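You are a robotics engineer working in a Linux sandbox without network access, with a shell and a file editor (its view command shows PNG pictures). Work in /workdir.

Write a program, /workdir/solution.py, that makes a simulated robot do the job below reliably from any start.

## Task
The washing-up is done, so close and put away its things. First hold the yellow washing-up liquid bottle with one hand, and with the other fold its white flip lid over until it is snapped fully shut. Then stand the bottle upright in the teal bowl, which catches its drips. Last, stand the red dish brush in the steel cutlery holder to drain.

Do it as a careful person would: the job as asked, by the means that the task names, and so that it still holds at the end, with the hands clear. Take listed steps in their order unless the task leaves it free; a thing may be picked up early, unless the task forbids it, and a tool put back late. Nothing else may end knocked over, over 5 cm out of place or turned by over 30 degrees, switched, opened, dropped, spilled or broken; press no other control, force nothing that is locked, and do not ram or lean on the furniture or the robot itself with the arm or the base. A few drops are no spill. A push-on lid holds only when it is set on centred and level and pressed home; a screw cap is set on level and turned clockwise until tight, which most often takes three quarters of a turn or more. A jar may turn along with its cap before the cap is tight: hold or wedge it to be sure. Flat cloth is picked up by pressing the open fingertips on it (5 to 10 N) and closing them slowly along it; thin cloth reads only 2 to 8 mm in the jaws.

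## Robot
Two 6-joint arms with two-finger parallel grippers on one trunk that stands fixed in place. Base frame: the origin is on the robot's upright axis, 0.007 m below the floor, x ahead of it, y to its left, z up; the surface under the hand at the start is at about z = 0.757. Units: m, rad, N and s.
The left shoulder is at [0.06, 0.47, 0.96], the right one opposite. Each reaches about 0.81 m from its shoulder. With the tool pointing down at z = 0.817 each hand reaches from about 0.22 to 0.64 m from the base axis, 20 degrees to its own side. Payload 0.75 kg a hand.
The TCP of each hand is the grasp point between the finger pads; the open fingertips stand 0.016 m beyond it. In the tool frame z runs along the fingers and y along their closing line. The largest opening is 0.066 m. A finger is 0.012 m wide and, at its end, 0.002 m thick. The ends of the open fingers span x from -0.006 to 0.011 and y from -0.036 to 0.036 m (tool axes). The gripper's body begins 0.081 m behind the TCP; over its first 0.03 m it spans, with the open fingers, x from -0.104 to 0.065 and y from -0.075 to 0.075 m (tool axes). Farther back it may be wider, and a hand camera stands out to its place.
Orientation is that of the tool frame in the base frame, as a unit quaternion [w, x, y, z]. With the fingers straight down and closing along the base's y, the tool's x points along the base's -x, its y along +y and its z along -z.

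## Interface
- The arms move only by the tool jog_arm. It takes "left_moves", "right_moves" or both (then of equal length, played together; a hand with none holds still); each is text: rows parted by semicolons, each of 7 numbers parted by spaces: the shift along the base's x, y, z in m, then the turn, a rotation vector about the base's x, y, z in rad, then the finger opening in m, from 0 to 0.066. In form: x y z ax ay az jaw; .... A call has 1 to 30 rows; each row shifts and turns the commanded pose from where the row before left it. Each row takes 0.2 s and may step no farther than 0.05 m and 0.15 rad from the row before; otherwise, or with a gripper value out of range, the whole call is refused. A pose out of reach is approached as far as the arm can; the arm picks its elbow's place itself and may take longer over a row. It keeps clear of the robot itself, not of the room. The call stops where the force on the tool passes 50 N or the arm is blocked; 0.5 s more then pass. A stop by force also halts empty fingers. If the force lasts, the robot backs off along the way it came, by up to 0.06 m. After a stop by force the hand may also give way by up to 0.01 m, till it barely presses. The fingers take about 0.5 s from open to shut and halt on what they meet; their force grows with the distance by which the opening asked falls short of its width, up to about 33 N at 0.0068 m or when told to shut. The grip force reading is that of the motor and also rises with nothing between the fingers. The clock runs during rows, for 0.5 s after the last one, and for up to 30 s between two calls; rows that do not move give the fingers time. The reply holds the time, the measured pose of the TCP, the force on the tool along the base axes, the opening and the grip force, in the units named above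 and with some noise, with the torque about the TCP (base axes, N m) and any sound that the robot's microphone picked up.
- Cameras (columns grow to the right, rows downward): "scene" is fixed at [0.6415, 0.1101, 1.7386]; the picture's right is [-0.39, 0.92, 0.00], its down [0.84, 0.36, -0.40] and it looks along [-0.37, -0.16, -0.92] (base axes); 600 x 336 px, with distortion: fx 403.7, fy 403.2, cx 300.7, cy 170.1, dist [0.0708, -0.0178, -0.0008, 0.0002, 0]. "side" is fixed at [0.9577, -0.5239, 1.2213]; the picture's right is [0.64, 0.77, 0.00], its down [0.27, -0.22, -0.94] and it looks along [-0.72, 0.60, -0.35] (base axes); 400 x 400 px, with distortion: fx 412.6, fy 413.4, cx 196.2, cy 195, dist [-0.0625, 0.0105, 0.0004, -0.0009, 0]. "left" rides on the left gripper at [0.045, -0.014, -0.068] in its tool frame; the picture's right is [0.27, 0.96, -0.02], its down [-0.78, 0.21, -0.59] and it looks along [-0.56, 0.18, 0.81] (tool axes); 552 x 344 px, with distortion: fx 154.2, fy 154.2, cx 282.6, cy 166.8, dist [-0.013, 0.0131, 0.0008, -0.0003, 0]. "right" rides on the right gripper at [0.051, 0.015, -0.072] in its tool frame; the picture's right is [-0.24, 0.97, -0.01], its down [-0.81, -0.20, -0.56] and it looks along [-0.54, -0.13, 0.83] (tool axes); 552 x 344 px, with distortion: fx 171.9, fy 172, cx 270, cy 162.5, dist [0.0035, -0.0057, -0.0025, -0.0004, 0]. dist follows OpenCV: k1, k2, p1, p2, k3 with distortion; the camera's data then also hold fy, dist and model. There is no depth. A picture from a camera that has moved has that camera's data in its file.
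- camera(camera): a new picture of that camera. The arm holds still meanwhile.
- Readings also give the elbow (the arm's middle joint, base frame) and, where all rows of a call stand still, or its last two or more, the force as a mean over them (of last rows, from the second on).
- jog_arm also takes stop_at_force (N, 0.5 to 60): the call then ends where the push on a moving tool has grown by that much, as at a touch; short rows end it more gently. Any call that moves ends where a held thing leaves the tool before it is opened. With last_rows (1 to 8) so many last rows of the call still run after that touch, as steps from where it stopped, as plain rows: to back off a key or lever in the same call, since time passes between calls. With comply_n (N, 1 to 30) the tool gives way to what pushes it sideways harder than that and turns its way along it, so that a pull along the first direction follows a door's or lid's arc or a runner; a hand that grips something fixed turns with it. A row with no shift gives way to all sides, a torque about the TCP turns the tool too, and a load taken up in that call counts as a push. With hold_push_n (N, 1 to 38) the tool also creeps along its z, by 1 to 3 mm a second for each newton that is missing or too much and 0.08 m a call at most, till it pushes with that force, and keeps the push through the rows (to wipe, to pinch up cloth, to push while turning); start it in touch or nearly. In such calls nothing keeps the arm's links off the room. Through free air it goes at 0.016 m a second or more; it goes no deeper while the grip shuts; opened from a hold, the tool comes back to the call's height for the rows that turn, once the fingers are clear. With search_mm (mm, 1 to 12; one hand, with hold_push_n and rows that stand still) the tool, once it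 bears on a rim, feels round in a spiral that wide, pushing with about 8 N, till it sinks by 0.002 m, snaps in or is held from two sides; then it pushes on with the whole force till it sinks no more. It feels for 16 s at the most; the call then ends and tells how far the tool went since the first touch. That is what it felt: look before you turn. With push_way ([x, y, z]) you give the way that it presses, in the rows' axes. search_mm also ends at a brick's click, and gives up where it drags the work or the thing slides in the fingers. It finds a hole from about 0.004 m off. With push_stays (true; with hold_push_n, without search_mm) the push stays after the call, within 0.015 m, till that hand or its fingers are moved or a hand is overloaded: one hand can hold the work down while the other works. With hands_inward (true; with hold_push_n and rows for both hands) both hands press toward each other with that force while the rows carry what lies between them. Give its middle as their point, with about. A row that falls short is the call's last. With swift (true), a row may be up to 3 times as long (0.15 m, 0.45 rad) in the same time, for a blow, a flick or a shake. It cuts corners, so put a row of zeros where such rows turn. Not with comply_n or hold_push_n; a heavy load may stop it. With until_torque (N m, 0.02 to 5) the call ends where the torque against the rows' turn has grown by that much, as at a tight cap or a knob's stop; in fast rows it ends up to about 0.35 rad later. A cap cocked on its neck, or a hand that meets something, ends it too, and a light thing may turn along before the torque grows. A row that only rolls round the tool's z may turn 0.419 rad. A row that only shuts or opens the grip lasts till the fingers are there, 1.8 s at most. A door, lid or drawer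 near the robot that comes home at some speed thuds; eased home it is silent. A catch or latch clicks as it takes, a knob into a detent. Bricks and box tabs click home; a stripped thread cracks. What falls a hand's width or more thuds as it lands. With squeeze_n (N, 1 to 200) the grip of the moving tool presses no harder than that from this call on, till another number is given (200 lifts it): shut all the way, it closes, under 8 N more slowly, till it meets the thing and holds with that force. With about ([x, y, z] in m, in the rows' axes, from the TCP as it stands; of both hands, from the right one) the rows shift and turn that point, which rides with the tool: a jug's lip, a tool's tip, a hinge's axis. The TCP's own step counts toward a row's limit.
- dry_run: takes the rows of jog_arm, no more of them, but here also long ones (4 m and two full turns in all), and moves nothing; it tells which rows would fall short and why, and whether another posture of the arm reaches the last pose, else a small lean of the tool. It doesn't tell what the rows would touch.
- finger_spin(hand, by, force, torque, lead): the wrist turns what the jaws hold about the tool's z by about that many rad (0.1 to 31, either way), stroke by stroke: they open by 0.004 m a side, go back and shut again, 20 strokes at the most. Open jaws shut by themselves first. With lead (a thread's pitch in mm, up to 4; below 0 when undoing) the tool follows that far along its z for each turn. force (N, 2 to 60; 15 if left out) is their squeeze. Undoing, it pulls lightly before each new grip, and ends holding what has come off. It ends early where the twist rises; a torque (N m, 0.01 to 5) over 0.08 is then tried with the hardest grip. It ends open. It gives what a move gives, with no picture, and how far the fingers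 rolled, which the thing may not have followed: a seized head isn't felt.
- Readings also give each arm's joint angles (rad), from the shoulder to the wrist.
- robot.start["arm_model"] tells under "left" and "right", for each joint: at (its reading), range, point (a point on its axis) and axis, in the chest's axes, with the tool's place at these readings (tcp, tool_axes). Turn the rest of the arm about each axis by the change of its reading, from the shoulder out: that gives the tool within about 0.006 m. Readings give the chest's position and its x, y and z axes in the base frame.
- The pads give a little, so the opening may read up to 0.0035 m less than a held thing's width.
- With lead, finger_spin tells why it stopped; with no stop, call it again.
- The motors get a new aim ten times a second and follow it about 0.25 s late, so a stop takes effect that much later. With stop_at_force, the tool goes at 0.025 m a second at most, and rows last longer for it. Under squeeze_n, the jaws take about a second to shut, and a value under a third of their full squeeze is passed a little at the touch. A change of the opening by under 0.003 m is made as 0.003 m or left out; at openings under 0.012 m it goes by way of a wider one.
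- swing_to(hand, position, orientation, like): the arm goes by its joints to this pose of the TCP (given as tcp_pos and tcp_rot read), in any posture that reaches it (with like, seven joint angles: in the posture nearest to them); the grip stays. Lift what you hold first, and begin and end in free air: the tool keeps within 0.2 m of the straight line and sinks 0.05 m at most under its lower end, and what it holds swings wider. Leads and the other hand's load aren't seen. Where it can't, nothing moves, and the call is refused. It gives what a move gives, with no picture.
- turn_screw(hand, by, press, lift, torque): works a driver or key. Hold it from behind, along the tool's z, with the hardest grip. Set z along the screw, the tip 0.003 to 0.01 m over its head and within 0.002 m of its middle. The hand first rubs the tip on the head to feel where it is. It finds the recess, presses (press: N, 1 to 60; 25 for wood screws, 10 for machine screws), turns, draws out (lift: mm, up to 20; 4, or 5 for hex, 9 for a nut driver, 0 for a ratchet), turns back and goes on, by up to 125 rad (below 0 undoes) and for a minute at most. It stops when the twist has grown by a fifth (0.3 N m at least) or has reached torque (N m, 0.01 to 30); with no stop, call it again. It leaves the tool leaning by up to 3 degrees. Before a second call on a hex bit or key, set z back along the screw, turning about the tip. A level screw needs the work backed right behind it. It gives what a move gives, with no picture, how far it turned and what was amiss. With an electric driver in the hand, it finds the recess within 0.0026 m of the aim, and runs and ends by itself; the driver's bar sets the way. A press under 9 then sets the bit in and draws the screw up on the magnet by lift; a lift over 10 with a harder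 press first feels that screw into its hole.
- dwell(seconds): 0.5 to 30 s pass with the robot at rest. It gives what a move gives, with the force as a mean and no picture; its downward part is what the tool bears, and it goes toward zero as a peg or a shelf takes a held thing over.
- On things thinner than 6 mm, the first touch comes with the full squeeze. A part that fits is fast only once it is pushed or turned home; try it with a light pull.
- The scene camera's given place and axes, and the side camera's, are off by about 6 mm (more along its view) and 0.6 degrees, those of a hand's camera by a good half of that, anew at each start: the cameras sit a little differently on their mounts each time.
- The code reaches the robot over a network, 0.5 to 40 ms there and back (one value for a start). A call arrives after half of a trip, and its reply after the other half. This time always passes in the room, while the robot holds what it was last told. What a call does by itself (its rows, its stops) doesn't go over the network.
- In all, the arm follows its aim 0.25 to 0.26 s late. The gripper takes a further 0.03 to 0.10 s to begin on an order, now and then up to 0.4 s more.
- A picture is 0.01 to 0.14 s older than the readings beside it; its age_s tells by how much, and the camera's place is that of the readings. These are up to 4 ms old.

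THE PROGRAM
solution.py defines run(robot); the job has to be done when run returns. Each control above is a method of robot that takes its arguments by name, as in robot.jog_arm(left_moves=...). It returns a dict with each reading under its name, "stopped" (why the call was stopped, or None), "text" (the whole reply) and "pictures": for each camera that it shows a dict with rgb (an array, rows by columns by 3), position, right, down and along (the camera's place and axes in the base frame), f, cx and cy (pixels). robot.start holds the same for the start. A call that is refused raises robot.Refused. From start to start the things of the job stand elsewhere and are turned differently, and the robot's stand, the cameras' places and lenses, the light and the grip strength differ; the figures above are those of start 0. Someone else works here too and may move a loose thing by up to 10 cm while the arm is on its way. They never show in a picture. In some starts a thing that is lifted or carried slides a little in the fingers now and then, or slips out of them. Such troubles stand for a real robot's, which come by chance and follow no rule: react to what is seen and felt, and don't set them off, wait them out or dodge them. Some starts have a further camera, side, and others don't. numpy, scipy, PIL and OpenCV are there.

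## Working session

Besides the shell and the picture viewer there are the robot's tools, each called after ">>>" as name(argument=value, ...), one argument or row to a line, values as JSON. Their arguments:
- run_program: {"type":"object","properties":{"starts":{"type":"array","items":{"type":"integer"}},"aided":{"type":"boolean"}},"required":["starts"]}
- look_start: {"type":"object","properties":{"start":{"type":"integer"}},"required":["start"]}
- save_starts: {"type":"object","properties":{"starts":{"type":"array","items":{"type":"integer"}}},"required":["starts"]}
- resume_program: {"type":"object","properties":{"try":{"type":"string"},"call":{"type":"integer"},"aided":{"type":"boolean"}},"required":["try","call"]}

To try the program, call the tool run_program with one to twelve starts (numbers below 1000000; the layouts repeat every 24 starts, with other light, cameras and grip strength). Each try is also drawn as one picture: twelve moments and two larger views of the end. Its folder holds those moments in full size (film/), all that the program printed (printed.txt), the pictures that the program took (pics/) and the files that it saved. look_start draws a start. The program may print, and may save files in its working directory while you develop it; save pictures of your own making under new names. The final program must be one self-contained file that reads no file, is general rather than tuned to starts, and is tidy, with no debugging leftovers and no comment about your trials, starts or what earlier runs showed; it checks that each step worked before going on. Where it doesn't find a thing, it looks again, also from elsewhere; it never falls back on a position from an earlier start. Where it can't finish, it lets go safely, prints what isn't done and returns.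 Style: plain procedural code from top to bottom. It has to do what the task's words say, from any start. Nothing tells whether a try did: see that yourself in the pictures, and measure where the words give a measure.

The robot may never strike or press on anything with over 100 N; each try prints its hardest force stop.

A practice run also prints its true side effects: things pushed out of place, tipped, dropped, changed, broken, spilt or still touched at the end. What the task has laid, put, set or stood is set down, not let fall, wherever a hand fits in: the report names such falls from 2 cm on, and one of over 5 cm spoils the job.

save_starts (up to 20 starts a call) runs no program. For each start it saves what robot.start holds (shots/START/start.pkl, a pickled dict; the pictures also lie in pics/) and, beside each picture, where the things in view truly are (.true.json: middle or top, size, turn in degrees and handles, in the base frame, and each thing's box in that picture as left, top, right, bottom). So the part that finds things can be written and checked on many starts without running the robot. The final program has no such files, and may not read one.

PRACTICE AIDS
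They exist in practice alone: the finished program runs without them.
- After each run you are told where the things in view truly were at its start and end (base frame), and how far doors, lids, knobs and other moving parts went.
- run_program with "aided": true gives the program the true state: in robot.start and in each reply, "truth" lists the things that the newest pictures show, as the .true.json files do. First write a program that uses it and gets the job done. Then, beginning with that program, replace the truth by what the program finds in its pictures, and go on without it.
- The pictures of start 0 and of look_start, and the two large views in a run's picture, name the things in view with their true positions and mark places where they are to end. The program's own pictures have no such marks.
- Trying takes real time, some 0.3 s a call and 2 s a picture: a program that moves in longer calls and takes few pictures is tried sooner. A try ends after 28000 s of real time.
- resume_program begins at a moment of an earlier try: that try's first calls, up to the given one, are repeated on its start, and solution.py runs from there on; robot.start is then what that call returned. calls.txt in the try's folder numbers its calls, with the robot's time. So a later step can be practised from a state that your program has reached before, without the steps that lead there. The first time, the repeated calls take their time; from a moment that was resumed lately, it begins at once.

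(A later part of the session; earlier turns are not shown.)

>>> run_program(
  starts=[97,98,100,101,104,105,106,109,110,113,115,118],
)

```text
start 97: the program ran to its end; ended at 282 s after 189 calls; force stops 0; side effects: none; picture: runs/019_start97/film.png
truly, at the start (base frame, m): washing-up liquid bottle middle [0.44, 0.004, 0.84], turned 132.0 degrees; flip lid middle [0.418, 0.03, 0.938], turned to 150.0 degrees (shut 0.0, open 150.0); bowl top [0.414, 0.249, 0.757], turned -64.0 degrees; dish brush middle [0.25, 0.018, 0.769], turned 87.0 degrees; spoon holder top [0.396, -0.11, 0.754], turned 7.0 degrees; steel spoon holder middle [0.396, -0.11, 0.807], turned 7.0 degrees; teal bowl middle [0.414, 0.249, 0.787], turned -64.0 degrees; flask cup middle [0.599, 0.322, 0.982], turned 161.0 degrees; steel wok turner middle [0.479, -0.373, 0.851], turned -166.0 degrees; big wash pot middle [0.386, -0.397, 0.813], turned -112.0 degrees
truly, at the end (base frame, m): washing-up liquid bottle middle [0.409, 0.247, 0.847]; flip lid middle [0.409, 0.246, 0.942], turned to 0.0 degrees (shut 0.0, open 150.0); bowl top [0.415, 0.25, 0.757], turned -64.0 degrees; dish brush middle [0.395, -0.135, 0.862], turned 90.0 degrees; spoon holder top [0.398, -0.103, 0.754], turned 7.0 degrees; blue tap lever middle [0.334, -0.571, 1.202], turned to 0.0 degrees (shut 0.0, open 90.0); big wash pot middle [0.386, -0.397, 0.813], turned -112.0 degrees; steel wok turner middle [0.479, -0.373, 0.851], turned -166.0 degrees; teal bowl middle [0.415, 0.25, 0.787], turned -64.0 degrees; steel spoon holder middle [0.398, -0.103, 0.807], turned 7.0 degrees; flask cup middle [0.599, 0.322, 0.982], turned 161.0 degrees; vacuum flask middle [0.599, 0.322, 0.876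], turned 161.0 degrees
truly, parts that move: flip lid turns from 0 (shut) to 150 (open) degrees: 150 at the start, 0 to 150 on the way, 0 at the end; blue tap lever turns from 0 (shut) to 90 (open) degrees: 0 at the start, 0 to 0 on the way, 0 at the end
Done: shut the lid; stand the bottle in the bowl; stand the brush in the holder

start 98: the program ran to its end; ended at 226 s after 161 calls; force stops 0; side effects: none; picture: runs/019_start98/film.png
truly, at the start (base frame, m): washing-up liquid bottle middle [0.423, -0.001, 0.849], turned -159.0 degrees; flip lid middle [0.391, -0.013, 0.947], turned to 150.0 degrees (shut 0.0, open 150.0); bowl top [0.413, 0.154, 0.766], turned -8.0 degrees; dish brush middle [0.245, -0.019, 0.778], turned -90.0 degrees; spoon holder top [0.418, -0.176, 0.763], turned -32.0 degrees; teal bowl middle [0.413, 0.154, 0.796], turned -8.0 degrees; steel spoon holder middle [0.418, -0.176, 0.816], turned -32.0 degrees
truly, at the end (base frame, m): washing-up liquid bottle middle [0.402, 0.152, 0.856]; flip lid middle [0.402, 0.152, 0.951], turned to 0.0 degrees (shut 0.0, open 150.0); bowl top [0.413, 0.154, 0.766], turned -9.0 degrees; dish brush middle [0.444, -0.146, 0.883], turned -139.0 degrees; spoon holder top [0.418, -0.176, 0.763], turned -32.0 degrees; steel spoon holder middle [0.418, -0.176, 0.816], turned -32.0 degrees; steel wok turner middle [0.466, -0.471, 0.859], turned -152.0 degrees; big wash pot middle [0.381, -0.517, 0.822], turned -98.0 degrees; teal bowl middle [0.413, 0.154, 0.796], turned -9.0 degrees
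truly, parts that move: flip lid turns from 0 (shut) to 150 (open) degrees: 150 at the start, 0 to 150 on the way, 0 at the end; blue tap lever turns from 0 (shut) to 90 (open) degrees: 0 at the start, 0 to 0 on the way, 0 at the end
Done: shut the lid; stand the bottle in the bowl; stand the brush in the holder

start 100: the program ran to its end; ended at 362 s after 266 calls; force stops 0; side effects: none; picture: runs/019_start100/film.png
truly, at the start (base frame, m): washing-up liquid bottle middle [0.476, -0.044, 0.833], turned -68.0 degrees; flip lid middle [0.488, -0.075, 0.933], turned to 145.4 degrees (shut 0.0, open 150.0); bowl top [0.378, 0.218, 0.75], turned -44.0 degrees; dish brush middle [0.275, -0.101, 0.763], turned -83.0 degrees; spoon holder top [0.405, -0.181, 0.747], turned -170.0 degrees; teal bowl middle [0.378, 0.218, 0.78], turned -44.0 degrees; steel spoon holder middle [0.405, -0.181, 0.801], turned -170.0 degrees; soap dispenser pump middle [0.589, -0.334, 0.901], slid to -0.0 (shut 0.0, open 0.013)
truly, at the end (base frame, m): washing-up liquid bottle middle [0.378, 0.216, 0.84]; flip lid middle [0.378, 0.217, 0.935], turned to 0.0 degrees (shut 0.0, open 150.0); bowl top [0.378, 0.218, 0.75], turned -44.0 degrees; dish brush middle [0.431, -0.151, 0.867], turned -137.0 degrees; steel spoon holder middle [0.405, -0.181, 0.801], turned -170.0 degrees; teal bowl middle [0.378, 0.218, 0.78], turned -44.0 degrees; big wash pot middle [0.4, -0.488, 0.806], turned -140.0 degrees; steel wok turner middle [0.494, -0.511, 0.844], turned 165.0 degrees; soap dispenser pump middle [0.589, -0.334, 0.901], slid to -0.0 (shut 0.0, open 0.013)
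truly, parts that move: flip lid turns from 0 (shut) to 150 (open) degrees: 145.4 at the start, 0 to 145.4 on the way, 0 at the end; soap dispenser pump slides from 0 (shut) to 13 (open) mm: -0 at the start, -0 to -0 on the way, -0 at the end; blue tap lever turns from 0 (shut) to 90 (open) degrees: 0 at the start, 0 to 0 on the way, 0 at the end
Trouble: the arm stopped: stopped in row 14 (left hand): the held thing left the tool; the commanded pose is now the measured one
Trouble: it found no way there; nothing moved
Done: shut the lid; stand the bottle in the bowl; stand the brush in the holder

start 101: the program ran to its end; ended at 224 s after 159 calls; force stops 0; side effects: none; picture: runs/019_start101/film.png
truly, at the start (base frame, m): washing-up liquid bottle middle [0.436, -0.006, 0.842], turned 153.0 degrees; flip lid middle [0.406, 0.009, 0.941], turned to 150.0 degrees (shut 0.0, open 150.0); bowl top [0.389, 0.165, 0.759], turned -149.0 degrees; dish brush middle [0.317, -0.169, 0.772], turned 80.0 degrees; spoon holder top [0.551, -0.167, 0.756], turned -10.0 degrees; teal bowl middle [0.389, 0.165, 0.79], turned -149.0 degrees; steel spoon holder middle [0.551, -0.167, 0.81], turned -10.0 degrees
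truly, at the end (base frame, m): washing-up liquid bottle middle [0.386, 0.165, 0.849]; flip lid middle [0.387, 0.165, 0.945], turned to 0.0 degrees (shut 0.0, open 150.0); bowl top [0.389, 0.165, 0.759], turned -149.0 degrees; dish brush middle [0.553, -0.21, 0.876], turned 88.0 degrees; spoon holder top [0.551, -0.167, 0.756], turned -10.0 degrees; blue tap lever middle [0.443, -0.584, 1.204], turned to 0.0 degrees (shut 0.0, open 90.0); teal bowl middle [0.389, 0.165, 0.79], turned -149.0 degrees; big wash pot middle [0.497, -0.43, 0.815], turned -90.0 degrees; steel wok turner middle [0.575, -0.373, 0.853], turned -144.0 degrees; steel spoon holder middle [0.551, -0.167, 0.81], turned -10.0 degrees
truly, parts that move: flip lid turns from 0 (shut) to 150 (open) degrees: 150 at the start, -0 to 150 on the way, 0 at the end; blue tap lever turns from 0 (shut) to 90 (open) degrees: 0 at the start, 0 to 0 on the way, 0 at the end
Done: shut the lid; stand the bottle in the bowl; stand the brush in the holder

start 104: the program ran to its end; ended at 230 s after 167 calls; force stops 0; side effects: none; picture: runs/019_start104/film.png
truly, at the start (base frame, m): washing-up liquid bottle middle [0.414, 0.101, 0.845], turned -62.0 degrees; flip lid middle [0.43, 0.073, 0.946], turned to 140.5 degrees (shut 0.0, open 150.0); bowl top [0.337, 0.316, 0.762], turned -79.0 degrees; dish brush middle [0.247, 0.044, 0.774], turned -94.0 degrees; teal bowl middle [0.337, 0.316, 0.792], turned -79.0 degrees; steel spoon holder middle [0.464, 0.003, 0.812], turned 4.0 degrees
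truly, at the end (base frame, m): washing-up liquid bottle middle [0.342, 0.318, 0.852]; flip lid middle [0.342, 0.318, 0.947], turned to 0.0 degrees (shut 0.0, open 150.0); dish brush middle [0.472, 0.039, 0.878], turned -111.0 degrees; spoon holder top [0.464, 0.003, 0.759], turned 4.0 degrees; teal bowl middle [0.337, 0.316, 0.792], turned -79.0 degrees; big wash pot middle [0.407, -0.483, 0.818], turned -124.0 degrees; steel wok turner middle [0.504, -0.479, 0.855], turned -179.0 degrees; tumbler middle [0.377, 0.584, 0.801], turned 31.0 degrees
truly, parts that move: flip lid turns from 0 (shut) to 150 (open) degrees: 140.5 at the start, -0 to 140.5 on the way, 0 at the end; blue tap lever turns from 0 (shut) to 90 (open) degrees: 0 at the start, 0 to 0 on the way, 0 at the end
Done: shut the lid; stand the bottle in the bowl; stand the brush in the holder

start 105: the program ran to its end; ended at 249 s after 180 calls; force stops 0; side effects: none; picture: runs/019_start105/film.png
truly, at the start (base frame, m): washing-up liquid bottle middle [0.486, 0.078, 0.84], turned -82.0 degrees; flip lid middle [0.491, 0.044, 0.939], turned to 150.0 degrees (shut 0.0, open 150.0); bowl top [0.495, 0.263, 0.757], turned 71.0 degrees; dish brush middle [0.319, -0.076, 0.77], turned 38.0 degrees; spoon holder top [0.508, -0.15, 0.754], turned -62.0 degrees; steel spoon holder middle [0.508, -0.15, 0.808], turned -62.0 degrees; teal bowl middle [0.495, 0.263, 0.787], turned 71.0 degrees
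truly, at the end (base frame, m): washing-up liquid bottle middle [0.501, 0.258, 0.847]; flip lid middle [0.501, 0.258, 0.942], turned to 0.0 degrees (shut 0.0, open 150.0); bowl top [0.495, 0.263, 0.757], turned 71.0 degrees; dish brush middle [0.485, -0.173, 0.862], turned 52.0 degrees; spoon holder top [0.508, -0.15, 0.754], turned -62.0 degrees; blue tap lever middle [0.363, -0.633, 1.202], turned to 0.0 degrees (shut 0.0, open 90.0); big wash pot middle [0.428, -0.495, 0.813], turned -121.0 degrees; steel wok turner middle [0.524, -0.485, 0.851], turned -175.0 degrees; teal bowl middle [0.495, 0.263, 0.787], turned 71.0 degrees; soap dispenser pump middle [0.633, -0.324, 0.908], slid to -0.0 (shut 0.0, open 0.013); steel spoon holder middle [0.508, -0.15, 0.808], turned -62.0 degrees
truly, parts that move: flip lid turns from 0 (shut) to 150 (open) degrees: 150 at the start, 0 to 150 on the way, 0 at the end; blue tap lever turns from 0 (shut) to 90 (open) degrees: 0 at the start, 0 to 0 on the way, 0 at the end; soap dispenser pump slides from 0 (shut) to 13 (open) mm: -0 at the start, -0 to -0 on the way, -0 at the end
Done: shut the lid; stand the bottle in the bowl; stand the brush in the holder

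start 106: the program ran to its end; ended at 411 s after 322 calls; force stops 0; side effects: dish brush was dropped, not set down; picture: runs/019_start106/film.png
truly, at the start (base frame, m): washing-up liquid bottle middle [0.453, -0.105, 0.842], turned 75.0 degrees; flip lid middle [0.461, -0.072, 0.941], turned to 150.0 degrees (shut 0.0, open 150.0); bowl top [0.474, 0.14, 0.759], turned -86.0 degrees; dish brush middle [0.231, -0.103, 0.772], turned -83.0 degrees; spoon holder top [0.429, -0.212, 0.756], turned 22.0 degrees; steel spoon holder middle [0.429, -0.212, 0.81], turned 22.0 degrees; teal bowl middle [0.474, 0.14, 0.79], turned -86.0 degrees; steel wok turner middle [0.506, -0.508, 0.853], turned -158.0 degrees; tumbler middle [0.588, -0.378, 0.798], turned 136.0 degrees; blue scouring sponge middle [0.614, -0.252, 0.762]; big wash pot middle [0.417, -0.545, 0.816], turned -104.0 degrees; small white bowl middle [0.77, -0.19, 0.928], turned 13.0 degrees
truly, at the end (base frame, m): washing-up liquid bottle middle [0.476, 0.141, 0.85]; flip lid middle [0.477, 0.141, 0.945], turned to 0.0 degrees (shut 0.0, open 150.0); dish brush middle [0.2, 0.009, 0.764], turned -83.0 degrees; spoon holder top [0.429, -0.212, 0.756], turned 22.0 degrees; steel spoon holder middle [0.429, -0.212, 0.81], turned 22.0 degrees; teal bowl middle [0.474, 0.14, 0.79], turned -86.0 degrees; big wash pot middle [0.417, -0.545, 0.816], turned -104.0 degrees; steel wok turner middle [0.506, -0.508, 0.853], turned -158.0 degrees
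truly, parts that move: flip lid turns from 0 (shut) to 150 (open) degrees: 150 at the start, -0 to 150 on the way, 0 at the end; blue tap lever turns from 0 (shut) to 90 (open) degrees: 0 at the start, 0 to 0 on the way, 0 at the end
Trouble: the arm stopped: stopped in row 13 (right hand): the held thing left the tool; the commanded pose is now the measured one
Trouble: no hand can take the brush where it is
Trouble: no hand can take the brush where it is
Trouble: no hand can take the brush where it is
Trouble: no hand can take the brush where it is
Trouble: no hand can take the brush where it is
Not done: stand the brush in the holder

start 109: the program ran to its end; ended at 283 s after 190 calls; force stops 0; side effects: none; picture: runs/019_start109/film.png
truly, at the start (base frame, m): washing-up liquid bottle middle [0.394, 0.148, 0.841], turned 168.0 degrees; flip lid middle [0.361, 0.154, 0.94], turned to 150.0 degrees (shut 0.0, open 150.0); bowl top [0.346, 0.301, 0.758], turned 117.0 degrees; dish brush middle [0.266, -0.073, 0.771], turned 99.0 degrees; spoon holder top [0.431, -0.094, 0.755], turned -164.0 degrees; white soap tub middle [0.474, -0.786, 1.077], turned 24.0 degrees; teal bowl middle [0.346, 0.301, 0.789], turned 117.0 degrees; flask cup middle [0.441, 0.545, 0.983], turned 56.0 degrees; steel wok turner middle [0.522, -0.359, 0.852], turned -123.0 degrees; big wash pot middle [0.471, -0.441, 0.814], turned -68.0 degrees
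truly, at the end (base frame, m): washing-up liquid bottle middle [0.348, 0.301, 0.848]; flip lid middle [0.348, 0.3, 0.944], turned to 0.0 degrees (shut 0.0, open 150.0); bowl top [0.346, 0.301, 0.758], turned 117.0 degrees; dish brush middle [0.414, -0.121, 0.864], turned 64.0 degrees; teal bowl middle [0.346, 0.301, 0.789], turned 117.0 degrees; flask cup middle [0.441, 0.545, 0.983], turned 56.0 degrees; steel wok turner middle [0.522, -0.359, 0.852], turned -123.0 degrees; big wash pot middle [0.471, -0.441, 0.814], turned -68.0 degrees; steel spoon holder middle [0.43, -0.094, 0.809], turned -163.0 degrees; vacuum flask middle [0.441, 0.545, 0.878], turned 56.0 degrees
truly, parts that move: flip lid turns from 0 (shut) to 150 (open) degrees: 150 at the start, 0 to 150 on the way, 0 at the end; blue tap lever turns from 0 (shut) to 90 (open) degrees: 0 at the start, 0 to 0 on the way, 0 at the end
Done: shut the lid; stand the bottle in the bowl; stand the brush in the holder

start 110: the program ran to its end; ended at 253 s after 189 calls; force stops 0; side effects: none; picture: runs/019_start110/film.png
truly, at the start (base frame, m): washing-up liquid bottle middle [0.478, -0.069, 0.843], turned -42.0 degrees; flip lid middle [0.503, -0.092, 0.942], turned to 150.0 degrees (shut 0.0, open 150.0); bowl top [0.544, 0.139, 0.76], turned 153.0 degrees; dish brush middle [0.314, -0.196, 0.773], turned 93.0 degrees; spoon holder top [0.515, -0.298, 0.757], turned 134.0 degrees; steel spoon holder middle [0.515, -0.298, 0.811], turned 134.0 degrees; teal bowl middle [0.544, 0.139, 0.791], turned 153.0 degrees
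truly, at the end (base frame, m): washing-up liquid bottle middle [0.542, 0.143, 0.85]; flip lid middle [0.541, 0.143, 0.946], turned to 0.0 degrees (shut 0.0, open 150.0); dish brush middle [0.526, -0.26, 0.878], turned -111.0 degrees; spoon holder top [0.515, -0.298, 0.757], turned 134.0 degrees; blue tap lever middle [0.396, -0.674, 1.205], turned to 0.0 degrees (shut 0.0, open 90.0); steel spoon holder middle [0.515, -0.298, 0.811], turned 134.0 degrees; steel wok turner middle [0.546, -0.514, 0.854], turned -154.0 degrees; big wash pot middle [0.46, -0.557, 0.816], turned -99.0 degrees
truly, parts that move: flip lid turns from 0 (shut) to 150 (open) degrees: 150 at the start, -0 to 150 on the way, 0 at the end; blue tap lever turns from 0 (shut) to 90 (open) degrees: 0 at the start, 0 to 0 on the way, 0 at the end
Done: shut the lid; stand the bottle in the bowl; stand the brush in the holder

start 113: the program ran to its end; ended at 222 s after 157 calls; force stops 0; side effects: none; picture: runs/019_start113/film.png
truly, at the start (base frame, m): washing-up liquid bottle middle [0.361, -0.126, 0.837], turned 108.0 degrees; flip lid middle [0.35, -0.094, 0.936], turned to 150.0 degrees (shut 0.0, open 150.0); bowl top [0.35, 0.15, 0.754], turned 180.0 degrees; dish brush middle [0.285, -0.159, 0.767], turned 94.0 degrees; spoon holder top [0.381, -0.269, 0.751], turned -84.0 degrees; steel wok turner middle [0.46, -0.472, 0.848], turned -145.0 degrees; steel spoon holder middle [0.381, -0.269, 0.805], turned -84.0 degrees; teal bowl middle [0.35, 0.15, 0.784], turned 180.0 degrees; big wash pot middle [0.382, -0.528, 0.81], turned -90.0 degrees; blue scouring sponge middle [0.582, -0.246, 0.757]; blue tap lever middle [0.279, -0.665, 1.199],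 turned to 0.0 degrees (shut 0.0, open 90.0); small white bowl middle [0.741, -0.193, 0.923], turned 10.0 degrees; blue bowl middle [0.8, -0.299, 0.944], turned -16.0 degrees; mint green pan middle [0.728, -0.186, 0.885], turned 151.0 degrees
truly, at the end (base frame, m): washing-up liquid bottle middle [0.353, 0.151, 0.844]; flip lid middle [0.354, 0.151, 0.939], turned to 0.0 degrees (shut 0.0, open 150.0); bowl top [0.35, 0.15, 0.754], turned 180.0 degrees; dish brush middle [0.395, -0.24, 0.86], turned -119.0 degrees; spoon holder top [0.381, -0.269, 0.751], turned -84.0 degrees; steel spoon holder middle [0.381, -0.269, 0.805], turned -84.0 degrees; steel wok turner middle [0.46, -0.472, 0.848], turned -145.0 degrees; blue tap lever middle [0.279, -0.665, 1.199], turned to 0.0 degrees (shut 0.0, open 90.0); big wash pot middle [0.382, -0.528, 0.81], turned -90.0 degrees; teal bowl middle [0.35, 0.15, 0.784], turned 180.0 degrees
truly, parts that move: flip lid turns from 0 (shut) to 150 (open) degrees: 150 at the start, 0 to 150 on the way, 0 at the end; blue tap lever turns from 0 (shut) to 90 (open) degrees: 0 at the start, 0 to 0 on the way, 0 at the end
Done: shut the lid; stand the bottle in the bowl; stand the brush in the holder

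start 115: the program ran to its end; ended at 289 s after 193 calls; force stops 0; side effects: none; picture: runs/019_start115/film.png
truly, at the start (base frame, m): washing-up liquid bottle middle [0.505, 0.019, 0.839], turned 6.0 degrees; flip lid middle [0.539, 0.022, 0.938], turned to 150.0 degrees (shut 0.0, open 150.0); bowl top [0.348, 0.178, 0.756], turned -129.0 degrees; dish brush middle [0.314, -0.181, 0.769], turned 101.0 degrees; spoon holder top [0.462, -0.178, 0.753], turned -171.0 degrees; teal bowl middle [0.348, 0.178, 0.787], turned -129.0 degrees; steel spoon holder middle [0.462, -0.178, 0.807], turned -171.0 degrees
truly, at the end (base frame, m): washing-up liquid bottle middle [0.343, 0.175, 0.846]; flip lid middle [0.343, 0.174, 0.942], turned to 0.0 degrees (shut 0.0, open 150.0); bowl top [0.348, 0.178, 0.756], turned -129.0 degrees; dish brush middle [0.477, -0.14, 0.874], turned -118.0 degrees; spoon holder top [0.462, -0.178, 0.753], turned -171.0 degrees; teal bowl middle [0.348, 0.178, 0.787], turned -129.0 degrees; steel spoon holder middle [0.462, -0.178, 0.807], turned -171.0 degrees; blue tap lever middle [0.419, -0.674, 1.201], turned to 0.0 degrees (shut 0.0, open 90.0); big wash pot middle [0.48, -0.509, 0.812], turned -96.0 degrees; steel wok turner middle [0.564, -0.461, 0.85], turned -151.0 degrees
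truly, parts that move: flip lid turns from 0 (shut) to 150 (open) degrees: 150 at the start, -0 to 150 on the way, 0 at the end; blue tap lever turns from 0 (shut) to 90 (open) degrees: 0 at the start, 0 to 0 on the way, 0 at the end
Done: shut the lid; stand the bottle in the bowl; stand the brush in the holder

start 118: the program ran to its end; ended at 231 s after 167 calls; force stops 0; side effects: none; picture: runs/019_start118/film.png
truly, at the start (base frame, m): washing-up liquid bottle middle [0.414, -0.142, 0.833], turned 116.0 degrees; flip lid middle [0.4, -0.112, 0.931], turned to 150.0 degrees (shut 0.0, open 150.0); bowl top [0.385, 0.214, 0.75], turned 20.0 degrees; dish brush middle [0.294, -0.204, 0.762], turned 95.0 degrees; spoon holder top [0.436, -0.266, 0.747], turned 2.0 degrees; steel spoon holder middle [0.436, -0.266, 0.8], turned 2.0 degrees; steel wok turner middle [0.456, -0.464, 0.844], turned -146.0 degrees; teal bowl middle [0.385, 0.214, 0.78], turned 20.0 degrees; big wash pot middle [0.377, -0.519, 0.806], turned -92.0 degrees; blue scouring sponge middle [0.59, -0.214, 0.752]; blue tap lever middle [0.313, -0.651, 1.195], turned to 0.0 degrees (shut 0.0, open 90.0); small white bowl middle [0.746, -0.152, 0.919], turned 13.0 degrees
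truly, at the end (base frame, m): washing-up liquid bottle middle [0.368, 0.222, 0.84]; flip lid middle [0.369, 0.221, 0.935], turned to 0.0 degrees (shut 0.0, open 150.0); bowl top [0.386, 0.212, 0.75], turned 20.0 degrees; dish brush middle [0.421, -0.238, 0.855], turned -59.0 degrees; spoon holder top [0.436, -0.266, 0.747], turned 2.0 degrees; steel wok turner middle [0.456, -0.464, 0.844], turned -146.0 degrees; blue tap lever middle [0.313, -0.651, 1.195], turned to 0.0 degrees (shut 0.0, open 90.0); steel spoon holder middle [0.436, -0.266, 0.8], turned 2.0 degrees; big wash pot middle [0.377, -0.519, 0.806], turned -92.0 degrees; teal bowl middle [0.386, 0.212, 0.78], turned 20.0 degrees
truly, parts that move: flip lid turns from 0 (shut) to 150 (open) degrees: 150 at the start, 0 to 150 on the way, 0 at the end; blue tap lever turns from 0 (shut) to 90 (open) degrees: 0 at the start, 0 to 0 on the way, 0 at the end
Done: shut the lid; stand the bottle in the bowl; stand the brush in the holder
```

```bash
cd /workdir; ls runs | tail -15; cat runs/019_start106/printed.txt | tail -30; wc -l runs/019_start106/trace.txt; cat dev/f.sh; cat dev/mk.sh
```

```text
018_start31
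018_start40
018_start44
019_start100
019_start101
019_start104
019_start105
019_start106
019_start109
019_start110
019_start113
019_start115
019_start118
019_start97
019_start98
Trouble: the arm stopped: stopped in row 13 (right hand): the held thing left the tool; the commanded pose is now the measured one
Trouble: no hand can take the brush where it is
Trouble: no hand can take the brush where it is
Trouble: no hand can take the brush where it is
Trouble: no hand can take the brush where it is
Trouble: no hand can take the brush where it is
Not done: stand the brush in the holder
186 runs/019_start106/trace.txt
sed -E 's/ [0-9.]*s play.*//; s/ bow[e[][^ ]* q[-0-9.]*//; s/ hol[e[][^ ]* q[-0-9.]*//; s/ bru[e[][^ ]* t[0-9]* q[-0-9.]*//; s/ q \[.*//; s/out of reach, approached as far as the arm can//; s/the arm stopped: //; s/ r[0-9.]* F/ F/' | cut -c1-150
cd /workdir; cat src/p?_*.py > dev/clean.py; if [ "$1" = clean ]; then cp dev/clean.py solution.py; else cat dev/clean.py dev/trace.py > solution.py; fi; wc -l dev/clean.py
```

```bash
cd /workdir; cat src/p6_task.py
```

```text
# ---------------------------------------------------------------- handling things

SQUEEZE = {"bottle": 12, "brush": 200}  # N; the bottle is soft
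GRIPPED_WIDTH = {"bottle": (0.015, 0.045), "brush": (0.006, 0.032)}


def still_held(job):
    narrowest, widest = GRIPPED_WIDTH[job["held"]["name"]]
    return narrowest < job["reply"][job["held"]["hand"] + "_opening"] < widest


def check_grip(job):
    held = job["held"]
    job["things"][held["name"]] = tool_now(job, held["hand"]) @ inv(held["grip"])
    if not still_held(job):
        raise RuntimeError(f"the {held['name']} is not in the fingers")


def take(job, plan):
    """Grips the thing as planned, looking again on the way. False if things have been moved."""
    hand, name = plan["hand"], plan["name"]
    stand_back(job, OTHER[hand], middle(name, job["things"][name]))
    set_jaw(job, hand, plan["jaw"])
    above, _, planned = way_in(job["things"][name] @ plan["grip"])
    job["failed grips"].append(planned)  # until it has worked
    swing(job, hand, solve_joints(job, hand, above, plan["bend"])[0])
    for short in ([0.07, 0.04], [0.0]):
        look(job, name)
        tool = job["things"][name] @ plan["grip"]
        if name == "bottle":  # its neck is round, so its turn doesn't matter
            tool[:3, :3] = planned[:3, :3]
        corners = tool @ shift(np.outer(short, -Z))
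        balls = hand_balls(job, hand, line(tool_now(job, hand), *corners), plan["jaw"])
        if distance_between(planned, tool) > 0.015 or headroom(job, balls, name, 0).min() < -0.005:
            stand_back(job, hand, middle(name, job["things"][name]))
            return False
        move_gently(job, hand, *corners)
    pose = job["things"][name]
    job["held"] = {**plan, "grip": inv(pose) @ tool, "taken from": pose,
                   "margin": plan["margin"] - 0.01}
    set_jaw(job, hand, 0.0, SQUEEZE[name])
    check_grip(job)
    job["failed grips"].pop()
    return True


def carry(job, goals, preferred):
    """Brings the held thing above one of the goals, near the preferred pose, and returns it."""
    check_grip(job)
    held = {**job["held"], "joints": joints_now(job, job["held"]["hand"])}
    plan = plan_carrying(job, [held], goals, 3 * unlikeness(goals, preferred))
    if not plan:
        raise RuntimeError(f"there is no free way for the {held['name']}")
    move(job, held["hand"], *plan["path"][1:])
    check_grip(job)
    return plan["goal"]


def lower(job, goal):
    """Lowers the held thing to the goal, and a little farther so that it surely stands."""
    hand, tool = job["held"]["hand"], goal @ job["held"]["grip"]
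    move_gently(job, hand, shift(0.008 * Z) @ tool)
    move(job, hand, shift(0.003 * Z) @ tool, shift(-0.002 * Z) @ tool)
    check_grip(job)


def release(job):
    hand, name, wide = (job["held"][key] for key in ("hand", "name", "jaw"))
    job["held"] = None
    set_jaw(job, hand, min(job["reply"][hand + "_opening"] + 0.008, OPEN), SQUEEZE[name])
    set_jaw(job, hand, max(job["jaw"][hand], wide))
    stand_back(job, hand, middle(name, job["things"][name]))


def set_down(job, preferred):
    """Sets the held thing down on the counter, as near to the preferred pose as can be."""
    check_grip(job)
    name = job["held"]["name"]
    goals = np.concatenate([[preferred], handier_poses(job, name)[0]])
    free = headroom(job, thing_balls(job, name, goals), name, -0.005).min(1) > -0.015
    lower(job, carry(job, goals[free], preferred))
    release(job)


def make_handier(job, name):
    """Turns or shifts the thing on the counter so that the next step becomes possible."""
    poses, costs = handier_poses(job, name)
    for i in [] if job["shut"] else np.argsort(costs)[:60]:
        folding = plan_folding({**job, "things": {**job["things"], name: poses[i]}})
        if folding:
            costs[i] += sum(plan["cost"] for plan in folding) - 15
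    plan = plan_transfer(job, name, poses, costs)
    if not plan:
        raise RuntimeError(f"no hand can take the {name} where it is")
    if take(job, plan):
        set_down(job, plan["goal"])


def raise_bottle(job):
    plan = plan_raising(job)
    if not plan:
        raise RuntimeError("no hand can take the fallen bottle where it is")
    if take(job, plan):
        move(job, plan["hand"], *plan["path"][1:])
        job["held"]["grip"] = inv(plan["goal"]) @ plan["path"][-1]
        check_grip(job)
        look(job, "bottle")
        set_down(job, shift((job["counter"] - origin(plan["goal"])[2]) * Z) @ plan["goal"])


def free_hands(job):
    """Puts a thing that is still held back, or else down on what is below it, and stands back."""
    held = job["held"]
    for last_resort in (False, False, True):
        with suppress(RuntimeError, job["robot"].Refused):
            if job["held"] and still_held(job) and not last_resort:
                stand_back(job, OTHER[held["hand"]])
                set_down(job, held["taken from"])
            elif job["held"]:
                check_grip(job)
                _, _, z, radius = thing_balls(job, held["name"], job["things"][held["name"]]).T
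                down = shift((job["counter"] - np.min(z - radius)) * Z)
                move(job, held["hand"], down @ tool_now(job, held["hand"]), stop_at_force=25)
    if job["held"]:
        release(job)
    for hand in HANDS:
        stand_back(job, hand)
        set_jaw(job, hand, OPEN)


# ---------------------------------------------------------------- the steps of the job

STEPS = {"lid": "shut the lid", "bottle": "stand the bottle in the bowl",
         "brush": "stand the brush in the holder"}


def is_put_away(job, name):
    if name in job["unseen"] or HOME[name] in job["unseen"]:
        return False
    pose, home = job["things"][name], job["things"][HOME[name]]
    foot, top = apply(inv(home) @ pose, BALLS[name][[0, -1], :3])
    inside = norm(foot[:2]) < 0.05 and foot[2] < 0.055 and top[2] > HEIGHT[HOME[name]]
    return inside and (name == "brush" or is_upright(pose))


def fold_lid(job, push):
    """Folds the lid of the held bottle over and presses it, ever harder, until it clicks."""
    hand = push["hand"]
    set_jaw(job, hand, 0.0)
    start = folding_way(job["things"]["bottle"], *push["angles"])[0]
    swing(job, hand, solve_joints(job, hand, start, push["bend"])[0])
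    look(job, "bottle")
    way = folding_way(job["things"]["bottle"], *push["angles"])
    if distance_between(way[0], start) > 0.04:
        raise RuntimeError("the lid is not where it was")
    job["clicked"] = False
    move_gently(job, hand, way[1])
    for corner in way[2:]:
        move(job, hand, corner)
    presses, down = 0, np.array([0, 0, -0.014, 0, 0, 0])
    while not job["clicked"] and presses < 5 and norm(job["reply"][hand + "_force"]) < 42:
        jog(job, hand, [down])
        presses += 1
    jog(job, hand, [-down] * (presses + 2))
    move(job, hand, way[0])
    job["lid"] = 0.0
    look(job)
    stand_back(job, hand)
    set_jaw(job, hand, OPEN)


def shut_lid(job):
    """Holds the bottle and folds its lid, or else moves the bottle to where that can be done."""
    require(job, "bottle")
    plans = plan_folding(job)
    if not plans:
        make_handier(job, "bottle")
    elif take(job, plans[0]):
        looked_shut = job["lid"] < SHUT_ANGLE
        fold_lid(job, plans[1])
        job["shut"] = job["lid"] < SHUT_ANGLE and (job["clicked"] or looked_shut)
        release(job)


def stand_in_home(job, name, goal):
    """Carries the held thing over its home, aims by sight and sets it down in there."""
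    home, free_hand = HOME[name], OTHER[job["held"]["hand"]]
    for _ in range(4):
        aimed_at = job["things"][home]
        goal = carry(job, put_away_poses(job, name), goal)
        watch(job, free_hand, origin(aimed_at) + HEIGHT[home] * Z)
        look(job, name, home)
        if distance_between(aimed_at, job["things"][home]) < 0.02:
            lower(job, carry(job, put_away_poses(job, name), goal))
            look(job, name, home)
            if is_put_away(job, name):
                release(job)
        stand_back(job, free_hand)
        if not job["held"]:
            return
    raise RuntimeError(f"the {name} does not go into the {home}")


def put_away(job, name):
    """Stands the thing in its home, or else moves it to where it can be gripped for that."""
    require(job, name, HOME[name])
    plan = plan_transfer(job, name, put_away_poses(job, name), 0)
    if not plan:
        make_handier(job, name)
    elif take(job, plan):
        stand_in_home(job, name, plan["goal"])


def open_steps(job):
    """The steps, in their order, that the latest look does not show to be done."""
    done = {"lid": job["shut"], **{name: is_put_away(job, name) for name in HOME}}
    return [step for step in STEPS if not done[step]]


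def new_job(robot):
    job = {
        "robot": robot, "reply": robot.start, "lens": {},
        "jaw": dict.fromkeys(HANDS, OPEN), "lead": dict.fromkeys(HANDS, np.zeros(6)),
        "errors": NO_ERRORS, "lasting errors": NO_ERRORS, "calibrated": False, "surveys": 0,
        "counter": 0.75, "things": {}, "unseen": THINGS, "held": None, "failed grips": [],
        "lid": 145 * DEG, "clicked": False, "shut": False,
    }
    for hand in HANDS:
        camera = shift(robot.start["pictures"][hand]["position"])
        job["lens"][hand] = origin(inv(tool_now(job, hand)) @ camera)
    return job


def run(robot):
    job, troubles, unsure = new_job(robot), [], True
    for _ in range(20):
        try:
            if unsure:
                free_hands(job)
            take_in(job, survey(job) if unsure else take_views(job, *CAMERAS), THINGS)
            unsure = False
            steps = open_steps(job)
            if not steps:
                print("Done:", "; ".join(STEPS.values()))
                return
            if "bottle" not in job["unseen"] and not is_upright(job["things"]["bottle"]):
                raise_bottle(job)
                unsure = True  # its lid may have sprung open
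            elif steps[0] == "lid":
                shut_lid(job)
            else:
                put_away(job, steps[0])
        except (RuntimeError, robot.Refused) as trouble:
            print("Trouble:", trouble)
            troubles.append(str(trouble))
            unsure = True
            if troubles.count(str(trouble)) > 4:
                break
    with suppress(RuntimeError, robot.Refused):
        free_hands(job)
    print("Not done:", "; ".join(STEPS[step] for step in open_steps(job)) or "the last check")
```

```bash
cd /workdir; cat src/p5_*.py
```

```text
# ---------------------------------------------------------------- moving

# Friction makes each joint trail its command by about this much, so commands lead by as much.
FRICTION_LAG = np.array([0.18, 0.8, 0.4, 0.22, 0.22, 0.1]) * DEG


def command(job, control, **arguments):
    job["reply"] = getattr(job["robot"], control)(**arguments)
    job["clicked"] |= "click" in str(job["reply"].get("heard"))
    if job["reply"]["stopped"]:
        raise RuntimeError(f"the arm stopped: {job['reply']['stopped']}")


def jog(job, hand, steps, **options):
    rows = (" ".join(f"{value:.5f}" for value in (*step, job["jaw"][hand])) for step in steps)
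    command(job, "jog_arm", **{hand + "_moves": "; ".join(rows)}, **options)


def set_jaw(job, hand, opening, squeeze=200):
    job["jaw"][hand] = opening
    jog(job, hand, np.zeros((2, 6)), squeeze_n=squeeze)


def bend_now(job, hand):
    return np.sign(joints_now(job, hand)[4] + job["errors"][hand][4])


def move(job, hand, *corners, **options):
    """Moves the tool along straight lines through these true poses."""
    path = line(tool_now(job, hand), *corners)[1:]
    path, _ = solve_joints(job, hand, path, bend_now(job, hand))
    for first in range(0, len(path), 30):
        targets = np.vstack([joints_now(job, hand), path[first:first + 30]])
        leads = [job["lead"][hand]]
        for change in np.diff(targets, axis=0):
            leads.append(np.clip(leads[-1] + 8 * change, -FRICTION_LAG, FRICTION_LAG))
        job["lead"][hand] = leads[-1]
        poses = read_pose(hand, targets + leads)
        jog(job, hand, map(step_between, poses, poses[1:]), **options)
        if distance_between(read_pose(hand, joints_now(job, hand)), poses[-1]) > 0.045:
            raise RuntimeError(f"the {hand} arm fell short")


def move_gently(job, hand, *corners):
    """Moves slowly, so that a touch stays light, and makes up for the give of the soft joints."""
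    for _ in range(4):
        move(job, hand, *corners, stop_at_force=50)
        corners = corners[-1:]
        if distance_between(tool_now(job, hand), corners[-1]) < 0.002:
            break


def swing(job, hand, goal):
    """Takes the empty hand to these joint readings, leaning the arm back on the way if need be."""
    def room(route):
        path = np.vstack([np.linspace(a, b, 16)[2:-1] for a, b in zip([start] + route, route)])
        balls = arm_balls(job, hand, path, job["jaw"][hand])
        return min(headroom(job, balls, None, 0.02).min(),
                   gap_between(balls, resting_arm(job, OTHER[hand])).min(), 0.01)

    start, back = joints_now(job, hand), np.array([0, -0.3, 0, 0, 0, 0])
    routes = [goal], [start + back, goal], [goal + back, goal], [start + back, goal + back, goal]
    for joints in max(routes, key=room):
        pose = read_pose(hand, joints)
        job["lead"][hand] = np.clip(job["lead"][hand] + joints - joints_now(job, hand),
                                    -FRICTION_LAG, FRICTION_LAG)
        command(job, "swing_to", hand=hand, position=origin(pose).tolist(),
                orientation=np.roll(Rotation.from_matrix(pose[:3, :3]).as_quat(), 1).tolist(),
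                like=np.insert(joints * JOINT_SENSE[hand], 2, 0).tolist())


def back_away(job, hand):
    """Draws a hand that is down among the things back along its fingers and up, as room allows."""
    tool = tool_now(job, hand)
    rise = job["counter"] + 0.24 - origin(tool)[2]
    if rise < 0:
        return
    gaps = {name: gap_between(thing_balls(job, name, pose), placed_balls(tool, np.zeros((1, 4))))
            for name, pose in job["things"].items()}
    nearest = min(gaps, key=gaps.get, default=None)
    for back, up in ((0.07, rise), (0.07, 0.07), (0.04, rise), (0.07, 0), (0, rise), (0, 0.05)):
        corners = tool @ shift(-back * Z), shift(up * Z) @ tool @ shift(-back * Z)
        joints, possible = solve_joints(job, hand, line(tool, *corners), bend_now(job, hand))
        room = headroom(job, arm_balls(job, hand, joints, job["jaw"][hand]), nearest, -0.005)
        free = np.all(room > np.minimum(room[0], 0) - 0.005)
        if free and possible[2:].all() and abs(np.diff(joints, axis=0)).max() < 0.35:
            with suppress(RuntimeError):
                move(job, hand, *corners)
                return


def stand_back(job, hand, point=WORK_MIDDLE):
    """Folds the arm up near its shoulder, out of the way, with its camera on the point."""
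    back_away(job, hand)
    sight = point - SHOULDER[hand]
    pitch = np.arctan2(0.15 - sight[2], norm(sight[:2]) - 0.17) + 15 * DEG
    swing(job, hand, np.array([bearing(sight), -0.86, 2.33, 0, np.clip(pitch, 0.5, 1.4) + 0.1, 0]))


def watch(job, hand, point):
    """Brings the free hand's camera close to the point, if there is room for that."""
    swerve, slope, distance = grid(range(-45, 46, 15), [30, 40, 50], [0.26, 0.3, 0.35, 0.4]).T
    headings = bearing(point - SHOULDER[hand]) + swerve * DEG
    tools = (shift(point) @ aim(headings, slope * DEG) @ shift(np.outer(distance, -Z))
             @ turn(Y, 10 * DEG))
    plan = {"hand": hand, "bend": 1, "name": None, "jaw": OPEN, "margin": 0.08}
    joints, awkward = postures(job, plan, tools)
    costs = awkward / 2 + 15 * distance - slope / 20 + abs(swerve) / 60
    if np.isfinite(costs.min()):
        swing(job, hand, joints[costs.argmin()])


# ---------------------------------------------------------------- looking

def take_views(job, *cameras):
    command(job, "dwell", seconds=0.5)
    pictures = [job["robot"].camera(camera=camera)["pictures"][camera] for camera in cameras]
    return [make_view(job, camera, picture) for camera, picture in zip(cameras, pictures)]


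def take_in(job, views, needed):
    """Updates all things from the views, for any of them may have been moved."""
    align(job, views)
    find_things(job, views, THINGS, needed)
    if "bottle" not in job["unseen"] and (len(views) > len(CAMERAS) or not job["shut"]):
        find_lid(job, views)
        job["shut"] &= job["lid"] < SHUT_ANGLE
    held = job["held"]
    if held and held["name"] not in job["unseen"]:
        held["grip"] = inv(job["things"][held["name"]]) @ tool_now(job, held["hand"])


def require(job, *names):
    for name in names:
        if name in job["unseen"]:
            raise RuntimeError(f"the {name} is not to be seen")


def look(job, *needed):
    take_in(job, take_views(job, *CAMERAS), needed)
    require(job, *needed)


def calibrate(job, views):
    job["things"], job["unseen"] = {}, list(COLOURS)
    for view in views:
        find_things(job, [view], job["unseen"])
    if len(job["things"]) < 2:
        raise RuntimeError("too few things are to be seen")
    align(job, views)
    if any(best_pose(job, views, name, [pose])[1] < 0.75 for name, pose in job["things"].items()):
        job["errors"] = job["lasting errors"] = NO_ERRORS
        raise RuntimeError("the pictures do not agree with each other")
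    job["calibrated"] = True


def survey(job):
    """Looks the counter over from many sides, each time from somewhat different places."""
    centre = WORK_MIDDLE + [-0.02, 0.05, -0.09][job["surveys"] % 3] * Y
    job["surveys"] += 1
    for hand in HANDS:
        stand_back(job, hand, centre)
    views = take_views(job, *CAMERAS)
    for hand in HANDS:
        facing = shift(centre) @ turn(Z, bearing(centre - SHOULDER[hand]))
        for back, up, *angles in ((0.15, 0.27, 0, 80, 60), (0.12, 0.23, 30, 55, 0),
                                  (0.12, 0.23, -30, 55, 0), (0.15, 0.27, 0, 80, -60)):
            tool = facing @ shift([-back, 0, up]) @ aim(*np.radians(angles))
            swing(job, hand, solve_joints(job, hand, tool, 1)[0])
            views += take_views(job, hand)
        stand_back(job, hand, centre)
    if not job["calibrated"]:
        calibrate(job, views)
    return views
```

```bash
cd /workdir; grep -n "left the tool" runs/019_start106/trace.txt | cut -c1-100; sed -n 85,130p runs/019_start106/trace.txt | cut -c1-260
```

```text
82:  * 186.5 jog_arm {'stopped in row 13 (right hand)': 'the held thing left the tool; the commanded
83:  !! command the arm stopped: stopped in row 13 (right hand): the held thing left the tool; the c
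  jaw r 0.036 0.0359 0.0
  move 190.8 r 2 [247,-74,1060] e [1,3,-6] r1.2 F [-12,-20,-10] o 0.0359 q [ 0.2   1.83 -0.61]
  swing 192.9 r [163,-248,1081] dq1.1
  swing 194.1 l [207,277,1077] dq0.7
  jaw l 0.066 0.0659 0.0
  swing 195.9 r [206,-281,1076] dq0.6
  jaw r 0.066 0.0659 0.1
  swing 197.8 l [213,289,1072] dq0.6
  swing 198.6 r [203,-272,1081] dq0.6
  swing 201.6 l [321,165,1083] dq1.0
  swing 204.9 l [344,140,1035] dq2.0
  swing 208.0 l [342,140,1035] dq1.8
  swing 211.2 l [322,165,1084] dq0.7
  swing 214.1 l [215,291,1072] dq0.9
  swing 216.2 r [335,-75,1083] dq0.7
  swing 219.4 r [352,-47,1028] dq2.3
  swing 222.4 r [353,-48,1027] dq2.3
  swing 225.6 r [334,-74,1083] dq0.9
  swing 228.8 r [202,-270,1081] dq1.0
LOOK 13 228.8 bot[475,141,849]y23 t0 q0.83 bow[474,139,759] q0.88 bru[200,9,765]y-81 t144 q0.73 hol[428,-211,756] q3.49 lid 10  9.2s play [-1,0,1] [-1,0,1]
PLAN brush None None
PLAN brush None None
  swing 239.4 l [207,280,1078] dq0.6
  jaw l 0.066 0.0659 0.0
  swing 241.1 r [206,-279,1076] dq0.8
  jaw r 0.066 0.0659 0.0
  swing 242.8 l [196,259,1088] dq0.5
  swing 243.6 r [215,-305,1066] dq0.7
  swing 247.4 l [337,36,1082] dq1.2
  swing 250.6 l [357,9,1027] dq2.5
  swing 253.6 l [356,9,1026] dq2.3
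  swing 256.7 l [340,37,1083] dq0.6
  swing 260.3 l [196,258,1089] dq0.7
  swing 261.9 r [316,-201,1085] dq0.8
  swing 265.1 r [339,-175,1037] dq1.9
  swing 268.3 r [338,-176,1037] dq1.7
  swing 271.5 r [316,-200,1085] dq0.7
  swing 274.2 r [216,-307,1066] dq1.1
LOOK 14 274.2 bot[475,141,849]y-58 t0 q0.98 bow[474,140,759] q0.98 bru[198,10,767]y-83 t134 q0.81 hol[428,-211,756] q4.86 lid 5  6.0s play [0,0,0] [0,0,0]
PLAN brush None None
PLAN brush None None
  swing 281.6 l [207,275,1079] dq0.6
  jaw l 0.066 0.0659 0.2
  swing 283.4 r [208,-282,1074] dq0.8
  jaw r 0.066 0.0659 0.1
  swing 285.0 l [205,273,1079] dq0.6
```

```bash
cd /workdir; sed -n 60,85p runs/019_start106/trace.txt | cut -c1-300; ls runs/019_start106 runs/019_start106/pics | head -120 | tr '\n' ' '
```

```text
  swing 137.5 r [411,-46,1048] dq1.2
LOOK 8 138.5 bot[476,140,956]y103 t2 q0.85 bow[474,140,759] q0.92 bru[229,-102,772]y-82 t0 q1.00 hol[428,-211,756] q0.44 lid 0  1.1s play [1,0,3] [0,0,0]
  move 142.4 l 10 [480,142,1024] e [-2,1,4] r0.9 F [-8,16,-4] o 0.0281 q [-1.61 -1.18  1.09]
  move 147.4 l 1 [480,142,922] e [0,3,2] r0.3 F [1,-4,2] o 0.0281 q [-1.51 -1.17  0.81]
  move 148.2 l 1 [480,142,922] e [-1,1,-1] r0.2 F [-8,13,2] o 0.0281 q [-1.51 -1.17  0.8 ]
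  move 149.1 l 2 [480,142,912] e [0,0,1] r0.2 F [-9,14,3] o 0.0281 q [-1.51 -1.17  0.79]
LOOK 9 150.1 bot[475,141,848]y128 t0 q1.00 bow[474,140,759] q0.96 bru[229,-102,772]y-82 t0 q1.00 hol[428,-211,756] q0.45 lid 0  1.0s play [1,-1,1] [0,-1,0]
  jaw l 0.036 0.0363 0.5
  jaw l 0.066 0.0659 0.0
  move 156.3 l 2 [414,124,1006] e [0,-2,-4] r0.6 F [1,4,-8] o 0.0659 q [-1.66 -1.3   0.99]
  swing 159.6 l [247,321,1077] dq0.8
  swing 161.7 r [207,-281,1075] dq1.1
LOOK 10 162.7 bot[475,141,849]y123 t0 q1.00 bow[474,139,759] q0.96 bru[229,-102,772]y-83 t0 q0.97 hol[428,-211,756] q1.46 lid 0  1.1s play [0,0,0] [0,0,0]
PLAN brush right b1 m0.001 c2.6 q[ 1.1  0.6  1.7  0.2  1.  -0.8] [472,-196,873]y-140
  swing 166.9 l [127,248,1071] dq0.5
  jaw r 0.036 0.0359 0.1
  swing 170.2 r [246,-82,911] dq0.9
LOOK 11 171.2 bot[475,141,849]y122 t0 q0.92 bow[474,140,759] q0.95 bru[229,-102,772]y-83 t0 q0.96 hol[428,-211,756] q0.69 lid 0  1.1s play [1,-1,-1] [0,-1,2]
  move 177.1 r 2 [237,-78,817] e [-1,-1,0] r0.4 F [3,4,6] o 0.0359 q [ 0.2   1.09 -0.75]
LOOK 12 178.1 bot[475,141,849]y122 t0 q0.92 bow[474,140,759] q0.95 bru[229,-103,772]y-83 t0 q0.93 hol[428,-211,756] q0.66 lid 0  1.1s play [1,-1,-1] [0,0,1]
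  move 181.8 r 1 [227,-80,778] e [-1,-1,1] r0.3 F [2,5,5] o 0.0359 q [ 0.23  0.98 -0.78]
  jaw r 0.0 0.0215 33.7
  * 186.5 jog_arm {'stopped in row 13 (right hand)': 'the held thing left the tool; the commanded pose is now the measured one'}
  !! command the arm stopped: stopped in row 13 (right hand): the held thing left the tool; the commanded pose is now the measured one
  jaw r 0.008 0.0081 0.0
  jaw r 0.036 0.0359 0.0
runs/019_start106: calls.txt film film.png looks.pkl pics printed.txt solution.py trace.txt  runs/019_start106/pics: 000_left.json 000_left.png 000_right.json 000_right.png 000_scene.json 000_scene.png 000_side.json 000_side.png 009_scene.json 009_scene.png 010_left.json 010_left.png 011_right.json 011_right.png 014_left.json 014_left.png 018_left.json 018_left.png 021_left.json 021_left.png 025_left.json 025_left.png 030_right.json 030_right.png 033_right.json 033_right.png 037_right.json 037_right.png 040_right.json 040_right.png 048_scene.json 048_scene.png 049_left.json 049_left.png 050_right.json 050_right.png 054_scene.json 054_scene.png 055_left.json 055_left.png 056_right.json 056_right.png 063_scene.json 063_scene.png 064_left.json 064_left.png 065_right.json 065_right.png 080_scene.json 080_scene.png 081_left.json 081_left.png 082_right.json 082_right.png 093_scene.json 093_scene.png 094_left.json 094_left.png 095_right.json 095_right.png 101_scene.json 101_scene.png 102_left.json 102_left.png 103_right.json 103_right.png 107_scene.json 107_scene.png 108_left.json 108_left.png 109_right.json 109_right.png 118_scene.json 118_scene.png 119_left.json 119_left.png 120_right.json 120_right.png 127_scene.json 127_scene.png 128_left.json 128_left.png 129_right.json 129_right.png 137_scene.json 137_scene.png 138_left.json 138_left.png 139_right.json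 139_right.png 144_scene.json 144_scene.png 145_left.json 145_left.png 146_right.json 146_right.png 149_scene.json 149_scene.png 150_left.json 150_left.png 151_right.json 151_right.png 168_scene.json 168_scene.png 169_left.json 169_left.png 170_right.json 170_right.png 173_left.json 
```

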